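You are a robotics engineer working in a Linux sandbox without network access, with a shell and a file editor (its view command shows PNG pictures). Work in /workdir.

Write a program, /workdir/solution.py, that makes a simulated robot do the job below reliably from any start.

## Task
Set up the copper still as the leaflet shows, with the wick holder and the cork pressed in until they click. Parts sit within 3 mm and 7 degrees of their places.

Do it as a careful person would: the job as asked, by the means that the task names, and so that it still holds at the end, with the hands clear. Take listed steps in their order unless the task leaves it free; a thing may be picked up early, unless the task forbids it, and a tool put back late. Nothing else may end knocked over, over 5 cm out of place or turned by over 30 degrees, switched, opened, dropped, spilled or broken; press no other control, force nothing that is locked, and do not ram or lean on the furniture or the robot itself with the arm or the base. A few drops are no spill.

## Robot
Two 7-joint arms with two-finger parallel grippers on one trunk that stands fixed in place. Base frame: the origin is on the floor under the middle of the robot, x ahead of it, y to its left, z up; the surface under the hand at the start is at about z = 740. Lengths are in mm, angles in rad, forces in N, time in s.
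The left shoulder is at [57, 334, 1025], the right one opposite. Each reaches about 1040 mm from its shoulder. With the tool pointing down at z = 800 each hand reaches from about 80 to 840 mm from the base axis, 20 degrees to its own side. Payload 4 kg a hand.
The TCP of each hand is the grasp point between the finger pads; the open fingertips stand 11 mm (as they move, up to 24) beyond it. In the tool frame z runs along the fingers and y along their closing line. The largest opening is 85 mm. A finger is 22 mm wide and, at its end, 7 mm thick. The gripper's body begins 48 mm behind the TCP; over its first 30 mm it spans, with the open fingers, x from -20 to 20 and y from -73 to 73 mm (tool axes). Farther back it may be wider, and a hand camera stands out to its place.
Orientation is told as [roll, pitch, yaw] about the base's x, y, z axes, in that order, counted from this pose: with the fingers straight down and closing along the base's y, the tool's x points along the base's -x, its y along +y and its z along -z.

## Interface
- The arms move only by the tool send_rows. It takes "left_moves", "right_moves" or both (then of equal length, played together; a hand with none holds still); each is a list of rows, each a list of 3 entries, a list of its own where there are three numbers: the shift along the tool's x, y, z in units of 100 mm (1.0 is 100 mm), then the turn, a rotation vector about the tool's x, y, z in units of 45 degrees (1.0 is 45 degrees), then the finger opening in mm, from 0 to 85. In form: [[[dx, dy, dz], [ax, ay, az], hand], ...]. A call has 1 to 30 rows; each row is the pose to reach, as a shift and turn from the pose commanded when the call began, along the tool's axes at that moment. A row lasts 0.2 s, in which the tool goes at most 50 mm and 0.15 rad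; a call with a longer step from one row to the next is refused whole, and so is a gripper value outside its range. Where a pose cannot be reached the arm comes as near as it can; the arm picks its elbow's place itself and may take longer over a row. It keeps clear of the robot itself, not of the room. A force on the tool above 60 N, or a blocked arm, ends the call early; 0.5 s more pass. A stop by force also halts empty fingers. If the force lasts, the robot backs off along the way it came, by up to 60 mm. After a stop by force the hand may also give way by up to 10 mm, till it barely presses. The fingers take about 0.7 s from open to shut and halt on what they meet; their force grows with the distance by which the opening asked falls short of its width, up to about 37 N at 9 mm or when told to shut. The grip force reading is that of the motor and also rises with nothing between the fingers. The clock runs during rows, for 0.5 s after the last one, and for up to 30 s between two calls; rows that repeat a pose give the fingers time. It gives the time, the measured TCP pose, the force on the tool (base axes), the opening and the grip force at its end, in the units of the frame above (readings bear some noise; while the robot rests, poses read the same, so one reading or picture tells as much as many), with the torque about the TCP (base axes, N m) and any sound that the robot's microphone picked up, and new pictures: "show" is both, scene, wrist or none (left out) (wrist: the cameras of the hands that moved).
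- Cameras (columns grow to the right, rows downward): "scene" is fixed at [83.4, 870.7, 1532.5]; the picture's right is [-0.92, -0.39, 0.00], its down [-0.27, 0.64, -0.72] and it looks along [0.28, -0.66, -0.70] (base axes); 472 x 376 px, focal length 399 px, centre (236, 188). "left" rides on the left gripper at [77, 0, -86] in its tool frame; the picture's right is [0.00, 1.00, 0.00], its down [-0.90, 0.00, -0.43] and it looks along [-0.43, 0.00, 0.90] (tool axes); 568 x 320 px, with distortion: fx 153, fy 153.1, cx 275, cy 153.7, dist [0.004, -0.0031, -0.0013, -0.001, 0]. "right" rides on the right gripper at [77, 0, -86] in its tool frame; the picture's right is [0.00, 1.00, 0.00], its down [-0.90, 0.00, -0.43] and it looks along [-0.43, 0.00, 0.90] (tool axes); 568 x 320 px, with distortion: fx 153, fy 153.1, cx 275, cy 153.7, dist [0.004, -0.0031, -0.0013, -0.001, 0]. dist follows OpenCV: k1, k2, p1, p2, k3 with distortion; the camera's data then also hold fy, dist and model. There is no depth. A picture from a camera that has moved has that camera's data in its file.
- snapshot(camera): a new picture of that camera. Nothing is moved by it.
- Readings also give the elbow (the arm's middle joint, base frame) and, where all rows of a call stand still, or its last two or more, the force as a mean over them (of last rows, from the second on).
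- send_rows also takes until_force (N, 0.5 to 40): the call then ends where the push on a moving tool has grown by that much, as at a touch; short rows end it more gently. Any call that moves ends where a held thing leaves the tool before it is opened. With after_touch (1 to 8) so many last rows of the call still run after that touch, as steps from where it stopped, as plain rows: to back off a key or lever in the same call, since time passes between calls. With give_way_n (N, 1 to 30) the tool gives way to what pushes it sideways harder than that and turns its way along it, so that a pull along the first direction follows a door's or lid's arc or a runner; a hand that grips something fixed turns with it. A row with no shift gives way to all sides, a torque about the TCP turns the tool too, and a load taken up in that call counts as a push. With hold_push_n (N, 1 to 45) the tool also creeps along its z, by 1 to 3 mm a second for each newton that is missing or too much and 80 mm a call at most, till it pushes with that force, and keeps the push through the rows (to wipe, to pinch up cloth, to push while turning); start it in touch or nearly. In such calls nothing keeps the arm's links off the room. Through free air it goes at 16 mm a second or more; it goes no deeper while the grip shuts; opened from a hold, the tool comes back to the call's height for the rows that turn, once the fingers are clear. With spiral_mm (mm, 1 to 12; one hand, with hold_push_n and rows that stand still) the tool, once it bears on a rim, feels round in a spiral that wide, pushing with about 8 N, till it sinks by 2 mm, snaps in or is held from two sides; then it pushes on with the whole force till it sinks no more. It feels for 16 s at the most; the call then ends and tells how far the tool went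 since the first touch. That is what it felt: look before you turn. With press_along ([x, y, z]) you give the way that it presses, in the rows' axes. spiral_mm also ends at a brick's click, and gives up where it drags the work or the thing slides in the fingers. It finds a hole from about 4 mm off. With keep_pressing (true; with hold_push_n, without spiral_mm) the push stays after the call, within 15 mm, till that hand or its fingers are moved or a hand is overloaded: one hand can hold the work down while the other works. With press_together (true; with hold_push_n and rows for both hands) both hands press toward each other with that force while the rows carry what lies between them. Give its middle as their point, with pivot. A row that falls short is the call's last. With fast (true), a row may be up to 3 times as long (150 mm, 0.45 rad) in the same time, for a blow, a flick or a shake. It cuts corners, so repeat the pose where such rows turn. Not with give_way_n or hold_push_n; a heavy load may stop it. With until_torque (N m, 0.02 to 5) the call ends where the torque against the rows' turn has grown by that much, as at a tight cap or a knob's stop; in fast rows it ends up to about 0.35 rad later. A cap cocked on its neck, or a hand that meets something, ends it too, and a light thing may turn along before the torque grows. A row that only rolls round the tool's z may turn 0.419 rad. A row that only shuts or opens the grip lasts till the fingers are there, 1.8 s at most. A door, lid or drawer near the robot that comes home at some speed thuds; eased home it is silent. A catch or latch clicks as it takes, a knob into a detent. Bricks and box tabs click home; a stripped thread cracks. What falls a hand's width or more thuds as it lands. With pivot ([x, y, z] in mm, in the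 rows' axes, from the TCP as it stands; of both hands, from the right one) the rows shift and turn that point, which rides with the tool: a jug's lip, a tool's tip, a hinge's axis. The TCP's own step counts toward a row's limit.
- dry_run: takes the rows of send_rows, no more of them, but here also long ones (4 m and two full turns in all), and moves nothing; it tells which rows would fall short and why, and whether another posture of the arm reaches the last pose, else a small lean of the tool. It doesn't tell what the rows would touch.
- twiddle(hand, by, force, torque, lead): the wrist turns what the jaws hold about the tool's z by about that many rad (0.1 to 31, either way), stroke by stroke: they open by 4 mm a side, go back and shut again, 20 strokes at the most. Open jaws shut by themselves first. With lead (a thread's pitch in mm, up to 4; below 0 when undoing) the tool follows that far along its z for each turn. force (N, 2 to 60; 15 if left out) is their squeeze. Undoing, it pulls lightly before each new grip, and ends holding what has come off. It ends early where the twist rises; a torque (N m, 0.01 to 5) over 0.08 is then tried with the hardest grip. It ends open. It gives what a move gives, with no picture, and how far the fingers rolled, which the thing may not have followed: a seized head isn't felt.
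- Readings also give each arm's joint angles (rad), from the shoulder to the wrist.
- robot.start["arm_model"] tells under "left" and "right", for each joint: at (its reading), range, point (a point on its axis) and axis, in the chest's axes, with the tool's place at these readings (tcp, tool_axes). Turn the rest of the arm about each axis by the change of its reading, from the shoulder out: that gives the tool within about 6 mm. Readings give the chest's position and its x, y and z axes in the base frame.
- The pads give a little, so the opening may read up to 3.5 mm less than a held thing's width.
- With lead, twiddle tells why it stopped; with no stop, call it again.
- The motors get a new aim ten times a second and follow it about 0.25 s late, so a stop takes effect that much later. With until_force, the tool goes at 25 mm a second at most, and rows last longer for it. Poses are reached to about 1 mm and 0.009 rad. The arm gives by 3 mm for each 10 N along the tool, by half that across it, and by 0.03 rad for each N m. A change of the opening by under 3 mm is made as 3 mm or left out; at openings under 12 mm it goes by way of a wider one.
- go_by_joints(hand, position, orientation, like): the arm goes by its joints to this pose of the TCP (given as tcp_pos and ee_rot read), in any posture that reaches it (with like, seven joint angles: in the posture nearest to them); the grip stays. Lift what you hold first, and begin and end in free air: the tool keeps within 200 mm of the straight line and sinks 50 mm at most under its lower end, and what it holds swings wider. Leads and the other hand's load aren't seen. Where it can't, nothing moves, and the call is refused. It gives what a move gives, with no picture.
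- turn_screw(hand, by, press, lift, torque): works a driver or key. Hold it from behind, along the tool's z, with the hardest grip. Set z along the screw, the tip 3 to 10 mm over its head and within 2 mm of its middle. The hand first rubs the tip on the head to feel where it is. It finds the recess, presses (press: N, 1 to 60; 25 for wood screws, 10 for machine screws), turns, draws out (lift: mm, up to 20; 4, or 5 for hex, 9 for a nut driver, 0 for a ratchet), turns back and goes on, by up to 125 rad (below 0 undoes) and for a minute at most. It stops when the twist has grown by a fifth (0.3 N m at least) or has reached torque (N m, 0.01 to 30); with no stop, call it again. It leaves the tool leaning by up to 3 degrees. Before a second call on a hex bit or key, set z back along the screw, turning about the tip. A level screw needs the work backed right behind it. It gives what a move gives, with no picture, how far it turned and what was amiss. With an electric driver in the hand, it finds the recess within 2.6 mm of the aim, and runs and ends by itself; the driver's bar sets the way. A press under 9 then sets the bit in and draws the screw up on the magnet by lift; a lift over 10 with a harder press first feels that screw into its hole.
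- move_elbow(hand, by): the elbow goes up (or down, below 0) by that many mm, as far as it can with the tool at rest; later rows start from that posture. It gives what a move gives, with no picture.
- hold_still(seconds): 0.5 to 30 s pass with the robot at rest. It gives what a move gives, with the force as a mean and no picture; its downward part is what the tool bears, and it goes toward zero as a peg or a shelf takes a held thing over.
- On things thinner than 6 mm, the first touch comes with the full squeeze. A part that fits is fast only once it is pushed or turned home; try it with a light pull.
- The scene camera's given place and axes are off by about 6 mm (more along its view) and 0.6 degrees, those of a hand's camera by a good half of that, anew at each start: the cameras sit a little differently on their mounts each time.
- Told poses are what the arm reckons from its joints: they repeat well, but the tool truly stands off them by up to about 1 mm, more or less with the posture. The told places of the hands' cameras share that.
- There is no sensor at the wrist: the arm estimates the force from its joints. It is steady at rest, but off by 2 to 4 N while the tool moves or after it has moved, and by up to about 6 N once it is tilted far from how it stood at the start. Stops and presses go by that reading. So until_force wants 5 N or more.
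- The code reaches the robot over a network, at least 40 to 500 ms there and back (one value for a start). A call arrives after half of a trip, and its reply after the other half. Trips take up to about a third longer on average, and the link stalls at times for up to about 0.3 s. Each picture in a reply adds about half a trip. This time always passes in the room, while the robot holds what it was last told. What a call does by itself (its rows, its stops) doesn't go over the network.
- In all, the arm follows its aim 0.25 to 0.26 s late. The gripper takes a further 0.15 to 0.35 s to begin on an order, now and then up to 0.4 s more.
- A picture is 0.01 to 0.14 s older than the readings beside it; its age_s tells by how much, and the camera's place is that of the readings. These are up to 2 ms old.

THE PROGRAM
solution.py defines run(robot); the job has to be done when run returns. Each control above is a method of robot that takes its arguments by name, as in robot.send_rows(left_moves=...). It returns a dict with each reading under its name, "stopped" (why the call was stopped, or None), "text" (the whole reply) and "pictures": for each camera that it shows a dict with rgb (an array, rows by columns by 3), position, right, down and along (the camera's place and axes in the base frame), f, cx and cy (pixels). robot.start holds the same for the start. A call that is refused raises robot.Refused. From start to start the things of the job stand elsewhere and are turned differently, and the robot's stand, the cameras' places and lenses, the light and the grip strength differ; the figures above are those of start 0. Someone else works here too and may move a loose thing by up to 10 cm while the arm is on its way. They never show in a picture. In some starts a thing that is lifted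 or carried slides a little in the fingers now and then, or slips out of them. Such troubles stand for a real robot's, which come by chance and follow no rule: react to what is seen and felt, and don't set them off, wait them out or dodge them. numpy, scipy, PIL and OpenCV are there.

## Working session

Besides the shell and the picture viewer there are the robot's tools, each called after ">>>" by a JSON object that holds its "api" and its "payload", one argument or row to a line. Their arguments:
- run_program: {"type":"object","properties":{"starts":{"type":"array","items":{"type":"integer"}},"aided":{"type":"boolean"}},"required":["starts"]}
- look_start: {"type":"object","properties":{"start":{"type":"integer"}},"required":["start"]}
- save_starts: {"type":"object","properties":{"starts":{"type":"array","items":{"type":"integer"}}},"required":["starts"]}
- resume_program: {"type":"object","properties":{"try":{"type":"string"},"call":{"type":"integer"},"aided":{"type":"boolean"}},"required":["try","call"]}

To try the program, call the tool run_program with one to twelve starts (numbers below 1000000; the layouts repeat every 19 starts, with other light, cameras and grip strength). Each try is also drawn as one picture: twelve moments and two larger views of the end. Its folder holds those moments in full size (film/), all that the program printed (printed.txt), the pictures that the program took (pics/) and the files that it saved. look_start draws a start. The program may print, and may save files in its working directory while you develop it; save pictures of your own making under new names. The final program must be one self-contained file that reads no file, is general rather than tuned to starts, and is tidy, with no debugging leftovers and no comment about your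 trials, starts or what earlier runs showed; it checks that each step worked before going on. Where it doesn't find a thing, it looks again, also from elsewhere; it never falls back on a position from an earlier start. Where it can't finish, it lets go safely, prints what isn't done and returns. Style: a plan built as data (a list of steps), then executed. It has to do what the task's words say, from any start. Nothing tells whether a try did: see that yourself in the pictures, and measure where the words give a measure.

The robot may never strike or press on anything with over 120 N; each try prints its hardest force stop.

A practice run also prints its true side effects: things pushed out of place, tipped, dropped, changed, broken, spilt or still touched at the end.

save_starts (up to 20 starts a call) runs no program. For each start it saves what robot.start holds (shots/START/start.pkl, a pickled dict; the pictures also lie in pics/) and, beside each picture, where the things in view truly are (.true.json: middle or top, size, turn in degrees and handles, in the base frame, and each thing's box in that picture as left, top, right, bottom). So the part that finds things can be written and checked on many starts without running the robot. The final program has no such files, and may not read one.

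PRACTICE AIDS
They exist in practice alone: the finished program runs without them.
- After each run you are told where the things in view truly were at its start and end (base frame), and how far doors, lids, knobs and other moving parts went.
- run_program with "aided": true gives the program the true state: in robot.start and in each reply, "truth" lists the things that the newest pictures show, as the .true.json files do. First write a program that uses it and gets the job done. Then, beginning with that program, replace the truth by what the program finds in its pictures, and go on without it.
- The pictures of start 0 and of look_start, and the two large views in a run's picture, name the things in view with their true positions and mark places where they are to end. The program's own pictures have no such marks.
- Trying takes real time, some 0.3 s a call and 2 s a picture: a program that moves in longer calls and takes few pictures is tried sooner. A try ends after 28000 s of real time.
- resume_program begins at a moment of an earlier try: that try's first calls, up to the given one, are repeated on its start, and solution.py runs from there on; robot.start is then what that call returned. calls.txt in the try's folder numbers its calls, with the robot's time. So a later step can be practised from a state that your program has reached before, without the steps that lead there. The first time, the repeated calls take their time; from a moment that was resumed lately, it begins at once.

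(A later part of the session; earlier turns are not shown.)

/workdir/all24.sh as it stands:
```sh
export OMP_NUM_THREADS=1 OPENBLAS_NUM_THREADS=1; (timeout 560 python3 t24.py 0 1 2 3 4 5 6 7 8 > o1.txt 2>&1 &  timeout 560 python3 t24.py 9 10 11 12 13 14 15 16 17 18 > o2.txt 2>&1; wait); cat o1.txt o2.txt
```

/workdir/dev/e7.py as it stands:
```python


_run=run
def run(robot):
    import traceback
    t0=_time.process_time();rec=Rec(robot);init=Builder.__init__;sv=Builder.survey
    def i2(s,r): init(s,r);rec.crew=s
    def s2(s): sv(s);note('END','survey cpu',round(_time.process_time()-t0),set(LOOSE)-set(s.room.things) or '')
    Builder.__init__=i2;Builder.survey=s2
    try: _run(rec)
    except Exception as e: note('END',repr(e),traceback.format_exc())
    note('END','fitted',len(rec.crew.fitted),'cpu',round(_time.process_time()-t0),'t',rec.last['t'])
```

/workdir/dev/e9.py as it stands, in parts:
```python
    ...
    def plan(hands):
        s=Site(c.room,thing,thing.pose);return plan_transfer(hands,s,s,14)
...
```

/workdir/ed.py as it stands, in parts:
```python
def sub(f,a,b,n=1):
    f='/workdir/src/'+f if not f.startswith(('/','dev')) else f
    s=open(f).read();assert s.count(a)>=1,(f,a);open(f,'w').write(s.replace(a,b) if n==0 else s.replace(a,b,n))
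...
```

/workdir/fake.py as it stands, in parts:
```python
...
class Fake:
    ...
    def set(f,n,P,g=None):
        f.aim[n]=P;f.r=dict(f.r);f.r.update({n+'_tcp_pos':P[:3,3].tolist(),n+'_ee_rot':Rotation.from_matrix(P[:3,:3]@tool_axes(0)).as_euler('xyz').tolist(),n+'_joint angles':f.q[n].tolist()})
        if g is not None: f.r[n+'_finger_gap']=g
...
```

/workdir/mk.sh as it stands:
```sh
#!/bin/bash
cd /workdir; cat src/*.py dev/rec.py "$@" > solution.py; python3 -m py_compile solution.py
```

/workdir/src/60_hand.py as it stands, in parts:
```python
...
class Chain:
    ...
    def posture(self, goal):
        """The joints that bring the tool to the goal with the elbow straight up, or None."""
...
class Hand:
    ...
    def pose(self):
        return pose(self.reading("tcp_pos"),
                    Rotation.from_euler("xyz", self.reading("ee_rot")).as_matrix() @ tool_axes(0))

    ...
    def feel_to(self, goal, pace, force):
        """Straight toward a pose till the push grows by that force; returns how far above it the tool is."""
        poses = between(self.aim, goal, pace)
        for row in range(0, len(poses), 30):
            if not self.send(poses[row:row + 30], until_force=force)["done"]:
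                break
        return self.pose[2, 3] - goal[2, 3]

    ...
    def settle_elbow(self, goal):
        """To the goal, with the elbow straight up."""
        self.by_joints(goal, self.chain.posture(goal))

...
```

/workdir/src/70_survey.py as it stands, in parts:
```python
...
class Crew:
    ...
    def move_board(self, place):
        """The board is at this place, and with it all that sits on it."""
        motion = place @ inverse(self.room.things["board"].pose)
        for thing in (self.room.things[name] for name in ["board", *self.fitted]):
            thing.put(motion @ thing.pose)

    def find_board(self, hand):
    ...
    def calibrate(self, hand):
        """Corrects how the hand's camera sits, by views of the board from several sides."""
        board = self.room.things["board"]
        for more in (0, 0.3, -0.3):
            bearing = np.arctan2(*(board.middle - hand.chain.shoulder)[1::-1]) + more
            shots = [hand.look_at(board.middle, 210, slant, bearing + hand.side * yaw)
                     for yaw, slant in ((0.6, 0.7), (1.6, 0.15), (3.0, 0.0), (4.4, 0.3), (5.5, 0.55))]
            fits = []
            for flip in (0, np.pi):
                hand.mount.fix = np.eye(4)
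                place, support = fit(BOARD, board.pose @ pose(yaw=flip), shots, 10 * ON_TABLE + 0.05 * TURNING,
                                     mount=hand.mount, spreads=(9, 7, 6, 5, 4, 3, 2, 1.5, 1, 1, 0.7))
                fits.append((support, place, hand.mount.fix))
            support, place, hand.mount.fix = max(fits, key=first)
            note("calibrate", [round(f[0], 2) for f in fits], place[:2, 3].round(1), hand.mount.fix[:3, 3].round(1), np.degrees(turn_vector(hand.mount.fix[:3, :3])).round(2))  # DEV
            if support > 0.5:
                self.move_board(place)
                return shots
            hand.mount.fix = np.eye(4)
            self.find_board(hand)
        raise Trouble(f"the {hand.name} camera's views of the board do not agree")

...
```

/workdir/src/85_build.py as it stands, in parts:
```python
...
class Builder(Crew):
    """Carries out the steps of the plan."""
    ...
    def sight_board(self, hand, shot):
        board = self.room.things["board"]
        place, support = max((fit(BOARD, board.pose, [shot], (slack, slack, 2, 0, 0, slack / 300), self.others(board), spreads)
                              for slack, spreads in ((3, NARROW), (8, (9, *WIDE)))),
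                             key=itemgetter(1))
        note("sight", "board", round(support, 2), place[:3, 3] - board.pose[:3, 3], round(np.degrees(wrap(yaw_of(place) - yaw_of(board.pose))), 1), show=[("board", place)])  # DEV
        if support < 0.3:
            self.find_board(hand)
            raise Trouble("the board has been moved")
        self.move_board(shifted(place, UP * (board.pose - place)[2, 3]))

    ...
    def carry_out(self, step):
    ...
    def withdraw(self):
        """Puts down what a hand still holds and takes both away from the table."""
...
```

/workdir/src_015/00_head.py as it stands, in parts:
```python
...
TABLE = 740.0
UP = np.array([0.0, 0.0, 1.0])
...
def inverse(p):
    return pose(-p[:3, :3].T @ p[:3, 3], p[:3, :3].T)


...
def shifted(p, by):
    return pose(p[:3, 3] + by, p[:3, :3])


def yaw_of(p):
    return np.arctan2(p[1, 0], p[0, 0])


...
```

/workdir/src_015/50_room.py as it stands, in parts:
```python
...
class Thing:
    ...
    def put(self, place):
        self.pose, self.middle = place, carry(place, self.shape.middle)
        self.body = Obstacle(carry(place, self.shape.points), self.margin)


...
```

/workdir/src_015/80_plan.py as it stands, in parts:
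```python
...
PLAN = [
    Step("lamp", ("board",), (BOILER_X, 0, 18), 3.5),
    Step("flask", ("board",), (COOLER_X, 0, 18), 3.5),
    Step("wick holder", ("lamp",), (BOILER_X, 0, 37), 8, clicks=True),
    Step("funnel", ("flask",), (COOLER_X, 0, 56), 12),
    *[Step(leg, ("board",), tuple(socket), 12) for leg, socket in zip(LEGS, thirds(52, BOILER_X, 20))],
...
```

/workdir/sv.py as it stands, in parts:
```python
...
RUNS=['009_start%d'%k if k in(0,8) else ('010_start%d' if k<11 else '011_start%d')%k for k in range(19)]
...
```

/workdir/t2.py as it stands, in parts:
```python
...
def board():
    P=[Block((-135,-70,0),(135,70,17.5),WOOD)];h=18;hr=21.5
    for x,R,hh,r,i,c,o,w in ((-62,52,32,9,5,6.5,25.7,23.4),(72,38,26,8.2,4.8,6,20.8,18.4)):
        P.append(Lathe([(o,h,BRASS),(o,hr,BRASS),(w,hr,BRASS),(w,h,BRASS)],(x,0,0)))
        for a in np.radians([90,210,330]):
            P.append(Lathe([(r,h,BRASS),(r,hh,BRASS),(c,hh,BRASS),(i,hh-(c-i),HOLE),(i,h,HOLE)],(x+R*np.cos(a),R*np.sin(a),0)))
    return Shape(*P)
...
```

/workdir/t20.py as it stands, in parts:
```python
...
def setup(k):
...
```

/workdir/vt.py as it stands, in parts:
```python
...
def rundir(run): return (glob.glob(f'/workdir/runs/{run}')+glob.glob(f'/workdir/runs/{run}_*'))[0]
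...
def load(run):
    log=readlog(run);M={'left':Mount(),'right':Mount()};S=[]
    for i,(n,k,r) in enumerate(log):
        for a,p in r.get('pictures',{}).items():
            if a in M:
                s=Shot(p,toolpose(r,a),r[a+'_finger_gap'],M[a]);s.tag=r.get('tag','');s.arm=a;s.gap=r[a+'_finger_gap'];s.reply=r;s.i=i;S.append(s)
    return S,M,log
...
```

```bash
cd /workdir && cat > t24.py <<'EOF'
# dry run of motion on the fake robot (no vision)
from t20 import *
import vt,fake,t20
G=Builder.carry_out.__globals__
G['fit']=lambda shape,place,*a,**k:(place,.7);G['fit_widely']=lambda shape,place,*a,**k:(place,.7);G['home_in']=lambda kind,place,*a,**k:(.7,place);G['slip_of']=lambda *a:None;G['gone_from']=lambda *a:False
G['Shot']=lambda pic,tool,gap,mount,h:type('S',(),{'tool':tool})
def nt(*a,**k):
    if a[0]=='STEP': nt.s=a[1]
    if a[0]=='plan' and a[1]: print('   relay',nt.s,a[2:6])
    if a[0]=='TROUBLE': import traceback;e=a[1];print('  ',nt.s,*a[1:],[(x.name,x.lineno) for x in traceback.extract_tb(e.__traceback__)][2:] if isinstance(e,Exception) else '');nt.n+=1
    if nt.n>2: raise KeyError
G['note']=nt
G['said']=lambda r:''
def prep(k):
    f,c=setup(k);c.__class__=Builder;c.plan=None;c.relayed=set();nt.n=0
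    f.r['left_force']=f.r['right_force']=[0,0,0];f.r['stopped']=None;f.r['left_torque']=f.r['right_torque']=[0,0,0]
    for h in c.hands: h.settle_elbow(h.home)
    def pick(thing,plan): f.width=plan.hold.width;Builder.pick(c,thing,plan)
    def lower(hand,tool,depth,enough): hand.feel_to(tool,5,9);c.link.clicks+=len(c.fitted)%2;return 0
    def press(hand,thing): Builder.press(c,hand,thing);c.link.clicks+=1
    c.pick=pick;c.lower=lower;c.press=press
    return f,c
if __name__=='__main__':
  for k in map(int,sys.argv[1:]):
    f,c=prep(k);t=time.time()
    try:
        for st in PLAN: c.carry_out(st)
        c.withdraw()
    except (Trouble,KeyError) as e: print('  ',st.part,'FAILED',[h.aim[:3,3].round() for h in c.hands])
    print(k,f.n,'calls',round(f.t),'sim s',round(time.time()-t),'cpu','elbow',getattr(f,'elb',0),flush=True)
EOF
cat >> fake.py <<'EOF'

    def move_elbow(f,hand,by):
        f.n+=1;f.t+=2;f.elb=getattr(f,'elb',0)+1;q=f.ch[hand].posture(f.aim[hand])
        if q is not None: f.q[hand]=q
        f.set(hand,f.aim[hand]);return dict(f.r)
EOF
cat vt.py | head -30; bash all24.sh
```

```text
import pickle,glob,sys,time
import numpy as np
np.set_printoptions(precision=2,suppress=True,linewidth=160)
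for f in sorted(glob.glob('/workdir/src/[0-9]*.py')): exec(compile(open(f).read(),f,'exec'))
def toolpose(r,n): return pose(r[n+'_tcp_pos'],Rotation.from_euler('xyz',r[n+'_ee_rot']).as_matrix()@np.diag([-1.,1,-1]))
def rundir(run): return (glob.glob(f'/workdir/runs/{run}')+glob.glob(f'/workdir/runs/{run}_*'))[0]
def readlog(run):
    f=open(rundir(run)+'/log.pkl','rb');log=[]
    try:
        while 1: log.append(pickle.load(f))
    except (EOFError,pickle.UnpicklingError): pass
    return log[0] if isinstance(log[0],list) else log
def load(run):
    log=readlog(run);M={'left':Mount(),'right':Mount()};S=[]
    for i,(n,k,r) in enumerate(log):
        for a,p in r.get('pictures',{}).items():
            if a in M:
                s=Shot(p,toolpose(r,a),r[a+'_finger_gap'],M[a]);s.tag=r.get('tag','');s.arm=a;s.gap=r[a+'_finger_gap'];s.reply=r;s.i=i;S.append(s)
    return S,M,log
def overlay(shot,items,centre=None,size=60,out=420,gain=1.0):
    c=shot.project(carry(items[0][1],items[0][0].middle) if centre is None else np.array(centre,float))
    k=out/size;A=np.array([[k,0,out/2-k*c[0]],[0,k,out/2-k*c[1]]])
    im=cv2.warpAffine(shot.rgb[...,::-1],A,(out,out),flags=cv2.INTER_CUBIC)
    im=np.clip(255*(im/255.)**0.75*gain,0,255).astype('u1')
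    for sh,pl in items:
        e=carry(inverse(pl),shot.eye)
        P,_,w=sh.outline(e,pl[2,:3],np.linalg.norm(e-sh.middle)/153/k*7)
        for (u,v),q in zip(shot.project(carry(pl,P))@A[:,:2].T+A[:,2],w):
            if abs(u)<5000 and abs(v)<5000: cv2.circle(im,(int(u*8),int(v*8)),7,(255,255,0) if q>.5 else (255,0,255),-1,cv2.LINE_AA,3)
    return im
   relay wick holder ('right', array([2.08, 1.01, 0.25]), 'tilts', array([0., 8.]))
   relay wick holder ('right', array([2.36, 1.37, 1.08]), 'tilts', array([33., 57.]))
   basket the basket has slid too far in the fingers [('insert', 232)]
   basket put back  
   basket the basket has slid too far in the fingers [('insert', 232)]
   basket FAILED [array([ 537.,   83., 1028.]), array([ 662., -247., 1444.])]
0 408 calls 621 sim s 45 cpu elbow 5
   relay wick holder ('right', array([2.08, 0.69, 0.04]), 'tilts', array([11., 11.]))
   relay wick holder ('right', array([2.36, 1.37, 1.07]), 'tilts', array([33., 57.]))
   relay coil ('left', array([1.5 , 1.8 , 0.12]), 'tilts', array([18., 11.]))
   basket the basket has slid too far in the fingers [('insert', 232)]
   basket put back  
   pipe there is no way to take the pipe [('choose', 110)]
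   pipe FAILED [array([ 650.,  477., 1444.]), array([ 439.,   60., 1009.])]
1 459 calls 685 sim s 60 cpu elbow 3
   relay wick holder ('left', array([1.76, 0.37, 0.04]), 'tilts', array([0., 0.]))
   relay wick holder ('left', array([2.3 , 1.53, 0.84]), 'tilts', array([47., 43.]))
   basket the basket has slid too far in the fingers [('insert', 232)]
   basket put back  
   basket the basket has slid too far in the fingers [('insert', 232)]
   basket FAILED [array([ 535.,   85., 1008.]), array([ 662., -247., 1444.])]
2 408 calls 613 sim s 39 cpu elbow 3
   relay wick holder ('right', array([2.08, 0.36, 0.55]), 'tilts', array([15., 19.]))
   relay wick holder ('left', array([2.36, 1.3 , 1.07]), 'tilts', array([33., 57.]))
   cork there is no way to take the cork [('choose', 110)]
   cork there is no way to take the cork [('choose', 110)]
   cork there is no way to take the cork [('choose', 110)]
   cork FAILED [array([ 650.,  476., 1444.]), array([ 556.,  103., 1053.])]
3 454 calls 670 sim s 81 cpu elbow 2
   relay wick holder ('left', array([1.56, 0.03, 0.06]), 'tilts', array([4., 4.]))
   relay wick holder ('left', array([2.3 , 1.67, 0.81]), 'tilts', array([47., 43.]))
   relay coil ('right', array([1.5 , 2.88, 1.23]), 'tilts', array([15., 21.]))
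   pipe the pipe lies otherwise than it seemed [('choose', 119)]
   pipe there is no way to take the pipe [('choose', 110)]
   pipe there is no way to take the pipe [('choose', 110)]
   pipe FAILED [array([ 650.,  477., 1444.]), array([ 586., -221.,  898.])]
4 458 calls 705 sim s 56 cpu elbow 5
   relay wick holder ('right', array([1.56, 0.13, 0.12]), 'tilts', array([4., 4.]))
   relay wick holder ('left', array([2.3 , 1.55, 0.84]), 'tilts', array([47., 43.]))
Traceback (most recent call last):
  File "/workdir/t24.py", line 27, in <module>
    for st in PLAN: c.carry_out(st)
                    ~~~~~~~~~~~^^^^
  File "/workdir/src/85_build.py", line 306, in carry_out
    self.fetch(step)
    ~~~~~~~~~~^^^^^^
  File "/workdir/src/85_build.py", line 262, in fetch
    plan, final = self.choose(thing, step)
                  ~~~~~~~~~~~^^^^^^^^^^^^^
  File "/workdir/src/85_build.py", line 117, in choose
    plan = plan_transfer([hand], Site(self.room, thing, thing.pose), there, 16)
  File "/workdir/src/75_grasp.py", line 167, in plan_transfer
    berth = cost < limit and hold.clean and site.berth(hand, lead, hold)
                                            ~~~~~~~~~~^^^^^^^^^^^^^^^^^^
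  File "/workdir/src/75_grasp.py", line 144, in berth
    cost = base + pinch + self.crowding(self.places[spin] @ hold.tool, hold.width, opening)
                          ~~~~~~~~~~~~~^^^^^^^^^^^^^^^^^^^^^^^^^^^^^^^^^^^^^^^^^^^^^^^^^^^^
  File "/workdir/src/75_grasp.py", line 108, in crowding
    if (z[:fingers] < self.own.take(cells[:fingers])).any():
                      ~~~~~~~~~~~~~^^^^^^^^^^^^^^^^^
IndexError: index 435930 is out of bounds for axis 0 with size 435600
   relay wick holder ('left', array([2.36, 1.3 , 1.66]), 'tilts', array([33., 57.]))
   pipe the pipe lies otherwise than it seemed [('choose', 119)]
   pipe there is no way to take the pipe [('choose', 110)]
   pipe there is no way to take the pipe [('choose', 110)]
   pipe FAILED [array([ 650.,  476., 1444.]), array([ 633., -262.,  898.])]
9 405 calls 608 sim s 51 cpu elbow 0
   relay wick holder ('right', array([3.16, 1.49, 1.11]), 'tilts', array([18., 18.]))
   relay wick holder ('right', array([2.36, 1.38, 1.09]), 'tilts', array([33., 57.]))
   relay coil ('right', array([0.86, 0.14, 0.07]), 'tilts', array([10., 10.]))
   dome the dome lies otherwise than it seemed [('choose', 119)]
   dome there is no way to take the dome [('choose', 110)]
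   dome there is no way to take the dome [('choose', 110)]
   dome FAILED [array([ 650.,  476., 1444.]), array([438., 257., 858.])]
10 430 calls 666 sim s 66 cpu elbow 7
   relay wick holder ('left', array([2.08, 1.02, 0.47]), 'tilts', array([15.,  7.]))
   relay wick holder ('left', array([2.36, 1.27, 1.57]), 'tilts', array([33., 57.]))
   basket the basket has slid too far in the fingers [('insert', 232)]
   basket put back  
   dome there is no way to take the dome [('choose', 110)]
   dome FAILED [array([470., 160., 967.]), array([ 663., -247., 1444.])]
11 413 calls 600 sim s 70 cpu elbow 5
   relay wick holder ('left', array([2.48, 0.88, 4.25]), 'tilts', array([33., 57.]))
   dome the dome lies otherwise than it seemed [('choose', 119)]
   dome there is no way to take the dome [('choose', 110)]
   dome there is no way to take the dome [('choose', 110)]
   dome FAILED [array([391., 266., 861.]), array([ 662., -247., 1444.])]
12 406 calls 627 sim s 87 cpu elbow 5
   relay wick holder ('right', array([2.29, 0.85, 0.56]), 'tilts', array([20., 19.]))
   relay wick holder ('right', array([2.36, 1.84, 1.76]), 'tilts', array([33., 57.]))
13 523 calls 866 sim s 40 cpu elbow 10
   relay wick holder ('left', array([2.36, 1.31, 1.62]), 'tilts', array([33., 57.]))
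   dome the dome lies otherwise than it seemed [('choose', 119)]
   dome there is no way to take the dome [('choose', 110)]
   dome there is no way to take the dome [('choose', 110)]
   dome FAILED [array([ 650.,  476., 1444.]), array([425.,  32., 861.])]
14 381 calls 577 sim s 32 cpu elbow 3
   relay wick holder ('left', array([2.36, 1.3 , 1.27]), 'tilts', array([33., 57.]))
   relay coil ('right', array([0.97, 0.7 , 0.47]), 'tilts', array([21., 15.]))
   dome the dome lies otherwise than it seemed [('choose', 119)]
   dome there is no way to take the dome [('choose', 110)]
   dome there is no way to take the dome [('choose', 110)]
   dome FAILED [array([ 650.,  476., 1444.]), array([728., -53., 858.])]
15 416 calls 632 sim s 64 cpu elbow 1
   relay wick holder ('left', array([2.36, 1.39, 1.06]), 'tilts', array([33., 57.]))
   relay coil ('right', array([0.97, 1.81, 0.07]), 'tilts', array([11., 10.]))
   basket the basket has slid too far in the fingers [('insert', 232)]
   basket put back  
   basket the basket has slid too far in the fingers [('insert', 232)]
   basket FAILED [array([ 581.,  113., 1045.]), array([ 662., -247., 1444.])]
16 419 calls 630 sim s 42 cpu elbow 2
   relay wick holder ('right', array([2.42, 1.82, 0.61]), 'tilts', array([61., 29.]))
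   relay coil ('right', array([0.98, 1.63, 0.51]), 'tilts', array([12.,  9.]))
   basket the basket has slid too far in the fingers [('insert', 232)]
   basket put back  
   basket the basket has slid too far in the fingers [('insert', 232)]
   basket FAILED [array([ 650.,  476., 1444.]), array([ 528.,  -11., 1045.])]
17 414 calls 619 sim s 41 cpu elbow 3
   relay wick holder ('right', array([2.08, 0.48, 0.01]), 'tilts', array([0., 0.]))
   relay wick holder ('right', array([2.36, 4.49, 1.32]), 'tilts', array([33., 57.]))
   basket the basket has slid too far in the fingers [('insert', 232)]
   basket put back  
   basket the basket has slid too far in the fingers [('insert', 232)]
   basket FAILED [array([ 522.,  -27., 1045.]), array([ 662., -247., 1444.])]
18 409 calls 610 sim s 37 cpu elbow 4
```

```bash
cd /workdir && cat src/30_camera.py src/40_find.py
```

```text
# ---------------------------------------------------------------- pictures

GAMMA = 2.2


@dataclass
class Mount:
    """What has to be added to the told place and axes of a hand camera (in its own axes)."""
    fix: np.ndarray = field(default_factory=lambda: np.eye(4))


class Shot:
    """A picture of a hand camera, freed of distortion, with what maps between it and the room."""

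    def __init__(self, picture, tool, gap, mount, holding=False):
        self.tool, self.mount = tool, mount
        axes = np.array([picture["right"], picture["down"], picture["along"]], float).T
        self.told = pose(picture["position"], Rotation.from_matrix(axes).as_matrix())
        self.lens = np.array([[picture["f"], 0, picture["cx"] - 0.5],      # whole numbers are the pixels' middles here
                              [0, picture.get("fy", picture["f"]), picture["cy"] - 0.5], [0, 0, 1]], float)
        self.size = picture["rgb"].shape[1::-1]
        maps = cv2.initUndistortRectifyMap(self.lens, np.array(picture.get("dist", np.zeros(5)), float), None,
                                           self.lens, self.size, cv2.CV_32FC2)[0]
        self.rgb = sample(np.ascontiguousarray(picture["rgb"]), maps, cv2.INTER_CUBIC)
        boxes = np.vstack([finger_boxes(gap), HAND_BOXES[:1]])
        if holding:      # as little as may be is left out next to what is held
            boxes[:5, 0, 1], boxes[5:10, 1, 1] = boxes[:5, 0, 1].clip(gap / 2), boxes[5:10, 1, 1].clip(None, -gap / 2)
            boxes[10, 1, 0] = 24
        self.blind = ((maps < 2) | (maps > np.subtract(self.size, 3))).any(2)
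        self.blind |= self.cover(carry(tool, corners(boxes)), 0 if holding else 2)

    @cached_property
    def materials(self):
        return materials_in(self)

    @cached_property
    def light(self):
        """The picture in amounts of light, in which a blurred edge lies where the sharp one does."""
        return cv2.GaussianBlur((self.rgb.astype(np.float32) / 255) ** GAMMA, (0, 0), 0.6)

    @cached_property
    def grain(self):
        """How plain an edge there is at each pixel, as a vector at twice the angle of its normal."""
        gx, gy = [cv2.Sobel(self.light, cv2.CV_32F, *order, scale=1 / 8) for order in ((1, 0), (0, 1))]
        xx, yy, xy = (gx * gx).sum(2), (gy * gy).sum(2), (gx * gy).sum(2)
        usual = 0.5 * (xx + yy) + 0.7 * cv2.GaussianBlur(xx + yy, (0, 0), 1.5) + faint(self.light) ** 2 / 4
        return np.dstack([xx - yy, 2 * xy]) / usual[..., None] * ~self.blind[..., None]

    @property
    def camera(self):
        return self.told @ self.mount.fix

    @property
    def eye(self):
        return self.camera[:3, 3]

    @property
    def matrix(self):
        return self.lens @ inverse(self.camera)[:3]

    def project(self, points):
        """Pixels of points in the room; points that are not in front land far outside."""
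        matrix = self.matrix
        flat = points @ matrix[:, :3].T + matrix[:, 3]
        return flat[..., :2] / np.maximum(flat[..., 2:], 1e-2)

    def rays(self, pixels):
        return unit((pixels @ np.eye(2, 3) + UP) @ (self.camera[:3, :3] @ np.linalg.inv(self.lens)).T)

    def sees(self, pixels):
        u, v = np.moveaxis(np.round(pixels).astype(int), -1, 0)
        inside = (u >= 0) & (u < self.size[0]) & (v >= 0) & (v < self.size[1])
        return inside & ~self.blind[np.where(inside, v, 0), np.where(inside, u, 0)]

    def cover(self, clouds, margin):
        """The pixels that the convex hulls of these clouds of points take up."""
        mask = np.zeros(self.size[::-1], np.uint8)
        for cloud in clouds:
            cloud = cloud[carry(inverse(self.camera), cloud)[:, 2] > 8]
            if len(cloud):
                cv2.fillConvexPoly(mask, cv2.convexHull(np.round(self.project(cloud)).astype(np.int32)), 1)
        return cv2.dilate(mask, np.ones((2 * margin + 1,) * 2, np.uint8)) > 0


def faint(light):
    """The step in light that makes a faint edge at these colours."""
    grey = np.maximum(light.mean(-1), 0.004)
    return GAMMA * grey * (0.1 + 0.024 * grey ** (-1 / GAMMA))


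def disc(radius):
    return cv2.getStructuringElement(cv2.MORPH_ELLIPSE, (2 * int(radius + 0.5) + 1,) * 2)


def sample(image, pixels, how=cv2.INTER_LINEAR):
    return cv2.remap(image, pixels.astype(np.float32), None, how, borderMode=cv2.BORDER_REPLICATE)


# ---------------------------------------------------------------- fitting shapes to edges

NARROW = (3, 2, 1.5, 1, 1)      # how far from the outline edges are sought, round by round (pixels)
WIDE = (7, 5, 4, *NARROW)


def hidden(points, eye, things):
    """Which points lie behind one of these things."""
    distances, rays = np.linalg.norm(points - eye, axis=1), unit(points - eye)
    behind = np.zeros(len(points), bool)
    for thing in things:
        close = np.linalg.norm(np.cross(rays, thing.middle - eye), axis=1) < thing.shape.reach
        if close.any():
            met = thing.shape.cast(carry(inverse(thing.pose), eye), rays[close] @ thing.pose[:3, :3])[0]
            behind[close] |= met < distances[close] - 1.5
    return behind


def edges_near(shot, shape, place, spread, hiders=()):
    """For the shape's outline in one picture: its points in the room, their normals in the picture,
    how far along these the likeliest edge lies (pixels), how strong it is, and how plain it should be."""
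    eye = carry(inverse(place), shot.eye)
    step = 2.0 * np.linalg.norm(eye - shape.middle) / shot.lens[0, 0]
    points, ways, plain = shape.outline(eye, place[2, :3], max(step, shape.reach / 60))
    points, ways = carry(place, points), ways @ place[:3, :3].T
    keep = shot.sees(shot.project(points)) & (points[:, 2] > TABLE + 0.5)
    keep &= ~hidden(points, shot.eye, hiders)
    points, ways, plain = points[keep], ways[keep], plain[keep]
    pixels = shot.project(points)
    if not len(points):
        return points, pixels, plain, plain, plain
    normals = unit(shot.project(points + 0.1 * ways) - pixels)[:, ::-1] * [1, -1]
    offsets = np.arange(-2.5 * spread - 1, 2.5 * spread + 1.01, 0.25)
    colours = sample(shot.light, pixels[:, None] + offsets[:, None] * normals[:, None], cv2.INTER_CUBIC)
    slope = np.linalg.norm(colours[:, 4:] - colours[:, :-4], axis=2)
    before, here, after = slope[:, :-2], slope[:, 1:-1], slope[:, 2:]
    peak = (here >= before) & (here > after)
    found = offsets[3:-3] + 0.125 * (after - before) / np.maximum(2 * here - before - after, 1e-3)
    strength = here ** 2 / (here ** 2 + faint(colours[:, 3:-3]) ** 2)
    liking = peak * strength * np.exp(-0.5 * (found / spread) ** 2)
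    best = np.arange(len(points)), liking.argmax(1)
    return points, normals, np.where(peak[best], found[best], 0), (peak * strength)[best], plain


def moved(place, motion, centre):
    """The pose after a shift motion[:3] and a turn motion[3:] about the centre."""
    rotation = turn(motion[3:])
    return pose(centre + rotation @ (place[:3, 3] - centre) + motion[:3], rotation @ place[:3, :3])


def pixel_rates(shot, points, normals, centre):
    """How fast each point moves along its normal with the six parts of a motion about the centre."""
    here = shot.project(points)
    rates = np.stack([((shot.project(points + 0.01 * e) - here) * normals).sum(1) * 100 for e in np.eye(3)], 1)
    return np.hstack([rates, np.cross(points - centre, rates)])


def fit(shape, place, shots, slack, hiders=(), spreads=NARROW, frame=None, mount=None):
    """Moves a shape till its outline lies on the pictures' edges; returns its pose and the share of
    the outline that does.  slack: how far it is likely to be off along and about the axes of the frame
    (the room's if left out).  With a mount, the camera's seat on the hand is corrected as well."""
    axes, centre = (np.eye(3), carry(place, shape.middle)) if frame is None else (frame[:3, :3], frame[:3, 3])
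    slack = np.r_[slack, [8, 8, 8, 0.01, 0.01, 0.01] if mount else np.zeros(6)]
    to_room = np.kron(np.eye(2), axes)
    state, support = np.zeros(12), 0.0
    for spread in spreads:
        now = moved(place, to_room @ (state * slack)[:6], centre)
        normal, pull, found, count = np.eye(12), -state, 0.0, 1e-9
        for shot in shots:
            points, normals, misses, trust, plain = edges_near(shot, shape, now, spread, hiders)
            rates = np.hstack([pixel_rates(shot, points, normals, centre) @ to_room,
                               -pixel_rates(shot, points, normals, shot.eye) @ np.kron(np.eye(2), shot.camera[:3, :3])])
            rates *= slack
            weights = (trust * plain) ** 2 / (1 + (misses / (0.7 * spread)) ** 2)
            normal, pull = normal + rates.T @ (rates * weights[:, None]), pull + rates.T @ (weights * misses)
            found, count = found + (trust * np.exp(-0.5 * misses ** 2)) @ plain ** 2, count + plain @ plain
        change = np.linalg.solve(normal, pull)
        state, support = state + change, found / count
        if mount:
            mount.fix = mount.fix @ pose((change * slack)[6:9], turn((change * slack)[9:]))
    return moved(place, to_room @ (state * slack)[:6], centre), support


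# ---------------------------------------------------------------- finding things by their colours

# Per material: mean and spread of brightness, redness and blueness (logarithmic, against the table's green).
TINTS = [(GREEN, (-0.15, 0.00, 0.00), (0.55, 0.06, 0.06)),
         (WOOD, (0.42, 0.54, -0.08), (0.30, 0.06, 0.06)),
         (WOOD, (0.70, 0.51, -0.17), (0.22, 0.07, 0.05)),
         (COPPER, (0.15, 0.93, -0.35), (0.55, 0.15, 0.13)),
         (COPPER, (-0.75, 1.60, -0.25), (0.50, 0.45, 0.25)),
         (BRASS, (0.25, 0.54, -0.65), (0.55, 0.12, 0.28)),
         (IRON, (-0.75, 0.27, 0.18), (0.40, 0.09, 0.08)),
         (STEEL, (0.62, 0.31, 0.21), (0.35, 0.06, 0.06)),
         (WHITE, (1.38, 0.33, 0.26), (0.27, 0.06, 0.06)),
         (BLUE, (-0.40, -0.06, 1.10), (0.50, 0.16, 0.32)),
         (PURPLE, (0.05, 0.45, 0.73), (0.35, 0.08, 0.17)),
         (HOLE, (-1.50, 0.45, -0.25), (0.45, 0.50, 0.60))]


def materials_in(shot):
    """For each pixel, how much it looks like each material (0 to 255)."""
    logs = np.log(shot.rgb.astype(np.float32) + 6)
    red, green, blue = np.moveaxis(logs, -1, 0)
    table = (green - red > 0.12) & (green - blue > 0.08) & ~shot.blind
    logs -= np.median(logs[table if table.sum() > 200 else ~shot.blind], axis=0)
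    tint = logs @ np.array([[1 / 3, 1, 0], [1 / 3, -1, -1], [1 / 3, 0, 1]], np.float32)
    tint[shot.rgb.min(2) > 243] = (1.15, 0.33, 0.25)      # glare
    likeness = np.zeros((*green.shape, HOLE + 1), np.float32)
    for material, mean, spread in TINTS:
        away = (tint - np.float32(mean)) / np.float32(spread)
        likeness[..., material] += (1 + np.einsum("ijk,ijk->ij", away, away) / 4) ** -3
    likeness /= likeness.sum(2, keepdims=True) + 0.01
    likeness[..., COPPER] += 0.5 * likeness[..., HOLE]
    likeness[..., STEEL] += 0.5 * likeness[..., WHITE]
    return (255 * likeness).astype(np.uint8)


@lru_cache(maxsize=None)
def top_view(shape, rest):
    """Points on what shows of a resting shape from above and on the table round it,
    with their materials and their shares in the whole."""
    rest = np.reshape(rest, (4, 4))
    cloud = carry(rest, shape.points)
    low, high = cloud.min(0)[:2], cloud.max(0)[:2]
    step = max(1.0, (high - low).max() / 150)
    rim = int(np.ceil(max(6.0, shape.reach / 12) / step))
    ticks = [np.arange(a - step * (rim + 1), b + step * (rim + 2), step) for a, b in zip(low, high)]
    grid = np.stack(np.meshgrid(*ticks, [0.0], indexing="ij"), -1).reshape(-1, 3)
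    eye = np.array([*(low + high) / 2, 2e4])
    rays = unit(grid - eye)
    distance, faces = shape.cast(carry(inverse(rest), eye), rays @ rest[:3, :3])
    material = shape.materials[faces]
    solid = (material >= 0).reshape(len(ticks[0]), -1).astype(np.uint8)
    gaps = cv2.distanceTransform(1 - solid, cv2.DIST_L2, 3).ravel()
    grid[material >= 0] = (eye + rays * np.where(material >= 0, distance, 0)[:, None])[material >= 0]
    material[(gaps > rim / 3) & (gaps <= rim)] = GREEN
    chosen, shares = [], []
    for m in np.unique(material[material >= 0]):
        every = np.flatnonzero(material == m)
        some = np.random.default_rng(0).permutation(every)[:90]
        chosen += list(some)
        shares += [(1 if m == GREEN else len(every) / solid.sum()) / len(some)] * len(some)
    return grid[chosen], material[chosen], np.array(shares)


def slide(shape, place, shots, span, hiders=()):
    """Shifts a shape over the table, by the span at most, to where the pictures' colours suit it best:
    its own within its outline, others round it.  Returns how well they do (up to 1) and the pose."""
    ticks = np.linspace(-span, span, 11 if span else 1)
    shifts = np.stack(np.meshgrid(ticks, ticks, [0.0]), -1).reshape(-1, 1, 3)
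    sums, weights = np.zeros((2, len(shifts))), np.full((2, len(shifts)), 8.0)
    for shot in shots:
        flat = shot.project(carry(place, shape.points[::5]))
        low, high = np.clip([flat.min(0), flat.max(0)], -100, 700)
        step = max(np.sqrt(np.prod(high - low + 1)) / 19, 1)
        rim = 1.4 * step + 3
        grid = np.stack(np.meshgrid(*[np.arange(a - rim, b + rim + 1, step) for a, b in zip(low, high)]), -1)
        rays = shot.rays(grid.reshape(-1, 2))
        distance, faces = shape.cast(carry(inverse(place), shot.eye), rays @ place[:3, :3])
        solid, material = faces >= 0, shape.materials[faces]
        gaps = step * cv2.distanceTransform((~solid).reshape(grid.shape[:2]).astype(np.uint8), cv2.DIST_L2, 3).ravel()
        points = shot.eye + rays * np.where(solid, distance, np.linalg.norm(carry(place, shape.middle) - shot.eye))[:, None]
        clear = ~hidden(np.where(solid[:, None], points, shot.eye + 2000 * rays), shot.eye, hiders)
        clear &= (material != STEEL) | ~mirrors_table(
            rays @ place[:3, :3], shape.normals(carry(inverse(place), points), faces), place[2, :3])
        own = np.setdiff1d(material, (-1, HOLE))
        for k, chosen in enumerate((clear & solid, clear & (gaps > 2.2) & (gaps < rim))):
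            pixels = shot.project(points[chosen] + shifts)
            seen = shot.sees(pixels)
            u, v = np.moveaxis(np.round(pixels).astype(int) * seen[..., None], -1, 0)
            shown = shot.materials[v, u] / np.float32(255)
            if k:
                suits = 0.6 * shown[..., GREEN] + 0.4 * (1 - shown[..., own].max(2, initial=0))
            else:
                suits = 0.4 * (1 - shown[..., GREEN]) + 0.6 * shown[:, np.arange(chosen.sum()), material[chosen]]
            sums[k], weights[k] = sums[k] + (suits * seen).sum(1), weights[k] + seen.sum(1)
    scores = (sums / weights).sum(0) - 1
    return scores.max(), shifted(place, shifts[scores.argmax(), 0])


def agreement(shot, shape, places):
    """How well a picture's edges and colours agree with a held shape at each of these places,
    of which the first is the expected one."""
    flat = shot.project(np.vstack([carry(place, shape.points[::9]) for place in places[::3]]))
    low, high = np.clip([flat.min(0) - 2, flat.max(0) + 2], 0, shot.size)
    step = max(np.sqrt(np.prod(high - low + 1)) / 45, 1)
    grid = np.stack(np.meshgrid(*[np.arange(a, b, step) for a, b in zip(low, high)]), -1).reshape(-1, 2)
    grid = grid[shot.sees(grid)]
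    rays, shown, sums = shot.rays(grid), shot.materials[tuple(np.round(grid).astype(int).T[::-1])] / 255, []
    for place in places:
        eye = carry(inverse(place), shot.eye)
        step = max(1.5 * np.linalg.norm(eye - shape.middle) / shot.lens[0, 0], shape.reach / 40)
        points, ways, plain = shape.outline(eye, place[2, :3], step)
        pixels = shot.project(carry(place, points))
        u, v = unit(shot.project(carry(place, points + 0.1 * ways)) - pixels).T
        edges = (sample(shot.grain, pixels[None])[0] * np.c_[v * v - u * u, -2 * u * v]).sum(1)
        weights = shot.sees(pixels) * np.maximum(plain, 0.5) * (0.1 + np.abs(u))
        faces = shape.cast(eye, rays @ place[:3, :3])[1]
        solid = faces >= 0
        colours = shown[solid, shape.materials[faces[solid]]] - 2 * shown[solid, GREEN]
        sums.append(((edges - 0.1) @ weights, (colours - 0.15).sum(), weights.sum() + 3, solid.sum() + 10))
    sums = np.array(sums)
    return (sums[:, :2] / sums[0, 2:]).sum(1)


def slip_of(shot, shape, place, pivot, pull):
    """The pose of a held shape if a picture shows that it has slid between the pads, along an earlier
    pull or straight down, or has swung about the pivot; else None."""
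    centre, axis = carry(place, pivot), shot.tool[:3, 1]
    lever = np.linalg.norm(shape.points - pivot, axis=1).max()
    ways = [unit(way - axis * (axis @ way)) for way in np.linspace(pull, -UP, 1 + int(3 * abs(1 + pull[2]) ** 0.5))]
    tried = [(0.0, shifted(place, way * by)) for way in ways for by in (0, -1, 1, -2, 2, 3)]
    tried += [(0.05, shifted(place, way * by)) for way in ways for by in range(4, 15)]
    tried += [(0.18, moved(place, np.r_[0, 0, 0, axis * sign * by], centre)) for sign in (-1, 1)
              for by in np.arange(4.5 / min(lever, 40), 0.5 + lever / 150, min(0.06, 2 / lever))]
    doubts, places = zip(*tried)
    scores = agreement(shot, shape, places) - doubts
    best = scores.argmax()
    note("slip", round(scores[np.array(doubts) > 0].max() - scores[np.array(doubts) == 0].max(), 2), (inverse(place) @ places[best])[:3, 3], np.degrees(turn_vector(places[best][:3, :3] @ place[:3, :3].T) @ axis).round()) if doubts[best] else 0  # DEV
    return places[best] if doubts[best] else None


def best_views(shots, cloud, count):
    """The few pictures that show a cloud of points best: whole, from near and steeply."""
    def worth(shot):
        way = shot.eye - cloud.mean(0)
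        return shot.sees(shot.project(cloud[::7])).mean() ** 3 * way[2] ** 2 / np.linalg.norm(way) ** 3
    return sorted(shots, key=worth)[::-1][:count]


class Evidence:
    """Which material the pictures show at each cell of a stretch of the table, level by level.
    Steep and near views count most; what known things cover in a picture doesn't count."""

    def __init__(self, shots, low, high, cell, height, known=(), table=None):
        self.low, self.cell, self.rise = np.array(low, float), cell, 2.4 * cell
        self.counts = np.ceil((np.subtract(high, low)) / cell).astype(int)
        views = []
        for shot in shots:
            rays = shot.rays(np.stack(np.meshgrid(*map(np.arange, shot.size)), -1))
            steep, above = np.maximum(-rays[..., 2], 0.01), shot.eye[2] - TABLE
            weight = steep ** 8 * (300 / above) ** 2
            weight[shot.blind | shot.cover([thing.body.points for thing in known], 1)] = 0
            materials = shot.materials
            if table is not None:      # the walls tell nothing
                lands = shot.eye[:2] + rays[..., :2] * (above / steep)[..., None]
                materials = materials * ((lands > table.min(0) + (-200, 9)) & (lands < table.max(0) - 9)).all(2)[..., None]
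            views.append((shot, materials, weight.astype(np.float32)))
        self.levels = np.stack([self._level(views, TABLE + self.rise * k) for k in range(int(height / self.rise) + 2)])
        self.ground = np.ones(self.counts, bool) if table is None else self.inside(table)      # for a thing's middle
        for thing in known:
            self.rule_out(self.inside(thing.body.points))

    def _level(self, views, z):
        total = np.zeros((*self.counts, HOLE + 1), np.float32)
        weights = np.full(self.counts, 1e-4, np.float32)
        for shot, materials, weight in views:
            span = 2.4 * (shot.eye[2] - z) * np.array([[-1], [1]])
            start, end = np.clip((shot.eye[:2] + span - self.low) / self.cell, 0, self.counts).astype(int)
            if (end > start).all():
                x, y = self.low + start * self.cell
                warp = shot.matrix @ [[0, self.cell, x], [self.cell, 0, y], [0, 0, z], [0, 0, 1]]
                seen, heft = [cv2.warpPerspective(image, warp, tuple(map(int, (end - start)[::-1])),
                                                  flags=cv2.WARP_INVERSE_MAP | cv2.INTER_LINEAR)
                              for image in (materials, weight)]
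                window = tuple(map(slice, start, end))
                total[window] += seen * heft[..., None]
                weights[window] += heft
        shares = np.moveaxis(total / weights[..., None], -1, 0) * (100 / 255)
        shares[1:] -= 0.5 * shares[GREEN]
        return shares.astype(np.int8)

    def table(self):
        """The corners of the rectangle round the largest green patch, or None."""
        mask = cv2.morphologyEx((self.levels[0, GREEN] > 50).astype(np.uint8), cv2.MORPH_OPEN, np.ones((3, 3)))
        _, labels, stats, _ = cv2.connectedComponentsWithStats(mask)
        if len(stats) < 2:
            return None
        cells = np.argwhere(labels == 1 + stats[1:, cv2.CC_STAT_AREA].argmax())
        return self.low + self.cell * cv2.boxPoints(cv2.minAreaRect(cells.astype(np.float32)))

    def inside(self, points):
        """The cells within the convex hull of these points of the room."""
        cells = np.round((points[:, :2] - self.low) / self.cell).astype(np.int32)
        return cv2.fillConvexPoly(np.zeros(self.counts, np.uint8), cv2.convexHull(cells[:, ::-1].copy()), 1) > 0

    def rule_out(self, cells):
        """Nothing more is to be found in these cells."""
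        self.levels[:, GREEN, cells] = 80
        self.levels[:, GREEN + 1:, cells] = -50
        self.ground[cells] = False

    def spots(self, count):
        """The middles of the few largest patches on the table that are not green and not yet explained."""
        other = self.levels[1:6, GREEN + 1:].clip(0).sum(1, dtype=np.int16).max(0) > 55
        mask = cv2.morphologyEx((other & self.ground).astype(np.uint8), cv2.MORPH_OPEN, np.ones((3, 3)))
        _, _, stats, middles = cv2.connectedComponentsWithStats(mask)
        width = np.minimum(stats[1:, cv2.CC_STAT_WIDTH], stats[1:, cv2.CC_STAT_HEIGHT])
        return [np.r_[self.low + self.cell * middles[1 + i, ::-1], TABLE + 15] for i in np.argsort(-width)[:count]]

    def matches(self, shape, rest, period, count):
        """The best few places of a shape that rests so, as (score up to 1, pose).
        period: the turn about the vertical after which it looks the same (0 for any)."""
        points, materials, shares = top_view(shape, tuple(rest.ravel()))
        levels = np.clip(np.round(points[:, 2] / self.rise).astype(int), 0, len(self.levels) - 1)
        main = materials == np.bincount(materials, shares * np.where(materials == HOLE, 0.05, materials != GREEN)).argmax()
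        crowd = [np.sort(np.linalg.norm(points[main] - p, axis=1))[:20].sum() for p in points[main]]
        anchor = np.flatnonzero(main)[np.argmin(crowd)]
        stride = 1 + int(shape.reach / 15 / self.cell)
        seeds = cv2.dilate((self.levels[levels[anchor], materials[anchor]] > 25).astype(np.uint8), np.ones((3, 3)))
        seeded = np.argwhere(seeds[::stride, ::stride]) * stride
        steps = np.array([self.counts[1], 1])
        planes = (levels * (HOLE + 1) + materials) * self.counts.prod()
        turns = max(1, int(period * shape.reach / (1.6 * self.cell * stride)))
        parts = np.float32(np.c_[materials == GREEN, materials != GREEN] * shares[:, None] / 100)
        found = []
        for yaw in np.arange(turns) * period / turns:
            offsets = (points - points[anchor]) @ turn(UP * yaw).T
            middle = np.round(offsets[materials != GREEN, :2].mean(0) / self.cell).astype(int)
            cells = seeded[self.ground.take((seeded + middle) @ steps, mode="clip")]
            picks = (cells @ steps)[:, None] + planes + np.round(offsets[:, :2] / self.cell).astype(int) @ steps
            scores = (self.levels.take(picks, mode="clip") @ parts).clip(0).prod(1)
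            origins = self.low + cells * self.cell - (turn(UP * yaw) @ points[anchor])[:2]
            found.append(np.c_[scores, origins, np.full(len(cells), yaw)][np.argsort(-scores)[:400]])
        found, best = np.vstack(found), []
        while len(found) and len(best) < count:
            score, x, y, yaw = found[found[:, 0].argmax()]
            best.append((score, pose((x, y, TABLE), yaw=yaw) @ rest))
            found = found[(np.hypot(*(found[:, 1:3] - (x, y)).T) > max(12, shape.reach / 3))
                          | (abs(wrap(found[:, 3] - yaw, period or 1)) > 0.7)]
        return best
```

```bash
cd /workdir && python3 - <<'EOF'
from ed import *
sub('70_survey.py','''        motion = place @ inverse(self.room.things["board"].pose)
        for thing in (self.room.things[name] for name in ["board", *self.fitted]):
            thing.put(motion @ thing.pose)
''','''        board, place = self.room.things["board"], pose((*place[:2, 3], TABLE), yaw=yaw_of(place))
        for thing in (self.room.things[name] for name in self.fitted):
            thing.put(place @ inverse(board.pose) @ thing.pose)
        board.put(place)
''')
sub('85_build.py','self.move_board(shifted(place, UP * (board.pose - place)[2, 3]))','self.move_board(place)')
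EOF
python3 - <<'EOF'
import pickle,glob
from sv import RUNS
from vt import rundir
print([pickle.load(open(rundir(RUNS[k])+'/parts.pkl','rb'))['board'][2,3] for k in range(19)])
EOF
bash all24.sh
```

```text
[np.float64(740.0), np.float64(740.0), np.float64(740.0), np.float64(740.0), np.float64(740.0), np.float64(740.0), np.float64(740.0), np.float64(740.0), np.float64(740.0), np.float64(740.0), np.float64(740.0), np.float64(740.0), np.float64(740.0), np.float64(740.0), np.float64(740.0), np.float64(740.0), np.float64(740.0), np.float64(740.0), np.float64(740.0)]
   relay wick holder ('right', array([2.08, 1.01, 0.25]), 'tilts', array([0., 8.]))
   relay wick holder ('right', array([2.36, 1.37, 1.08]), 'tilts', array([33., 57.]))
0 504 calls 783 sim s 45 cpu elbow 7
   relay wick holder ('right', array([2.08, 0.69, 0.04]), 'tilts', array([11., 11.]))
   relay wick holder ('right', array([2.36, 1.37, 1.07]), 'tilts', array([33., 57.]))
   relay coil ('left', array([1.5 , 1.8 , 0.12]), 'tilts', array([18., 11.]))
1 517 calls 758 sim s 47 cpu elbow 2
   relay wick holder ('left', array([1.76, 0.37, 0.04]), 'tilts', array([0., 0.]))
   relay wick holder ('left', array([2.3 , 1.53, 0.84]), 'tilts', array([47., 43.]))
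2 496 calls 748 sim s 37 cpu elbow 3
   relay wick holder ('right', array([2.08, 0.36, 0.55]), 'tilts', array([15., 19.]))
   relay wick holder ('left', array([2.36, 1.3 , 1.07]), 'tilts', array([33., 57.]))
3 511 calls 759 sim s 37 cpu elbow 1
   relay wick holder ('left', array([1.56, 0.03, 0.06]), 'tilts', array([4., 4.]))
   relay wick holder ('left', array([2.3 , 1.67, 0.81]), 'tilts', array([47., 43.]))
   relay coil ('right', array([1.5 , 2.88, 1.23]), 'tilts', array([15., 21.]))
4 527 calls 810 sim s 47 cpu elbow 5
   relay wick holder ('right', array([1.56, 0.13, 0.12]), 'tilts', array([4., 4.]))
   relay wick holder ('left', array([2.3 , 1.55, 0.84]), 'tilts', array([47., 43.]))
5 512 calls 788 sim s 39 cpu elbow 6
   relay wick holder ('right', array([1.8 , 0.43, 0.15]), 'tilts', array([9., 6.]))
   relay wick holder ('right', array([2.3 , 1.79, 0.83]), 'tilts', array([47., 43.]))
6 497 calls 736 sim s 36 cpu elbow 2
   relay wick holder ('right', array([2.08, 0.38, 0.37]), 'tilts', array([15.,  0.]))
   relay wick holder ('left', array([2.3 , 1.66, 1.24]), 'tilts', array([47., 43.]))
7 506 calls 756 sim s 44 cpu elbow 3
   relay wick holder ('left', array([2.11, 0.41, 0.52]), 'tilts', array([19.,  0.]))
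   relay wick holder ('left', array([2.36, 1.29, 1.7 ]), 'tilts', array([33., 57.]))
8 517 calls 797 sim s 39 cpu elbow 5
   relay wick holder ('left', array([2.36, 1.3 , 1.66]), 'tilts', array([33., 57.]))
9 474 calls 713 sim s 34 cpu elbow 1
   relay wick holder ('right', array([3.16, 1.49, 1.11]), 'tilts', array([18., 18.]))
   relay wick holder ('right', array([2.36, 1.38, 1.09]), 'tilts', array([33., 57.]))
   relay coil ('right', array([0.86, 0.14, 0.07]), 'tilts', array([10., 10.]))
10 531 calls 834 sim s 40 cpu elbow 7
   relay wick holder ('left', array([2.08, 1.02, 0.47]), 'tilts', array([15.,  7.]))
   relay wick holder ('left', array([2.36, 1.27, 1.57]), 'tilts', array([33., 57.]))
   relay cork ('right', array([2.77, 1.52, 0.42]), 'tilts', array([47., 43.]))
11 511 calls 749 sim s 40 cpu elbow 5
   relay wick holder ('left', array([2.48, 0.88, 4.25]), 'tilts', array([33., 57.]))
12 501 calls 762 sim s 35 cpu elbow 5
   relay wick holder ('right', array([2.29, 0.85, 0.56]), 'tilts', array([20., 19.]))
   relay wick holder ('right', array([2.36, 1.84, 1.76]), 'tilts', array([33., 57.]))
13 523 calls 866 sim s 30 cpu elbow 10
   relay wick holder ('left', array([2.36, 1.31, 1.62]), 'tilts', array([33., 57.]))
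14 473 calls 711 sim s 34 cpu elbow 4
   relay wick holder ('left', array([2.36, 1.3 , 1.27]), 'tilts', array([33., 57.]))
   relay coil ('right', array([0.97, 0.7 , 0.47]), 'tilts', array([21., 15.]))
15 512 calls 799 sim s 42 cpu elbow 2
   relay wick holder ('left', array([2.36, 1.39, 1.06]), 'tilts', array([33., 57.]))
   relay coil ('right', array([0.97, 1.81, 0.07]), 'tilts', array([11., 10.]))
16 507 calls 762 sim s 39 cpu elbow 2
   relay wick holder ('right', array([2.42, 1.82, 0.61]), 'tilts', array([61., 29.]))
   relay coil ('right', array([0.98, 1.63, 0.51]), 'tilts', array([12.,  9.]))
17 508 calls 758 sim s 40 cpu elbow 3
   relay wick holder ('right', array([2.08, 0.48, 0.01]), 'tilts', array([0., 0.]))
   relay wick holder ('right', array([2.36, 4.49, 1.32]), 'tilts', array([33., 57.]))
18 503 calls 745 sim s 38 cpu elbow 7
```

```bash
cd /workdir && ./mk.sh dev/e7.py && python3 -c "import solution" && cp -r src src_016 && wc -l solution.py; df -h /workdir | tail -1
```

```text
2275 solution.py
/dev/vda        252G  5.3G   76G   7% /
```

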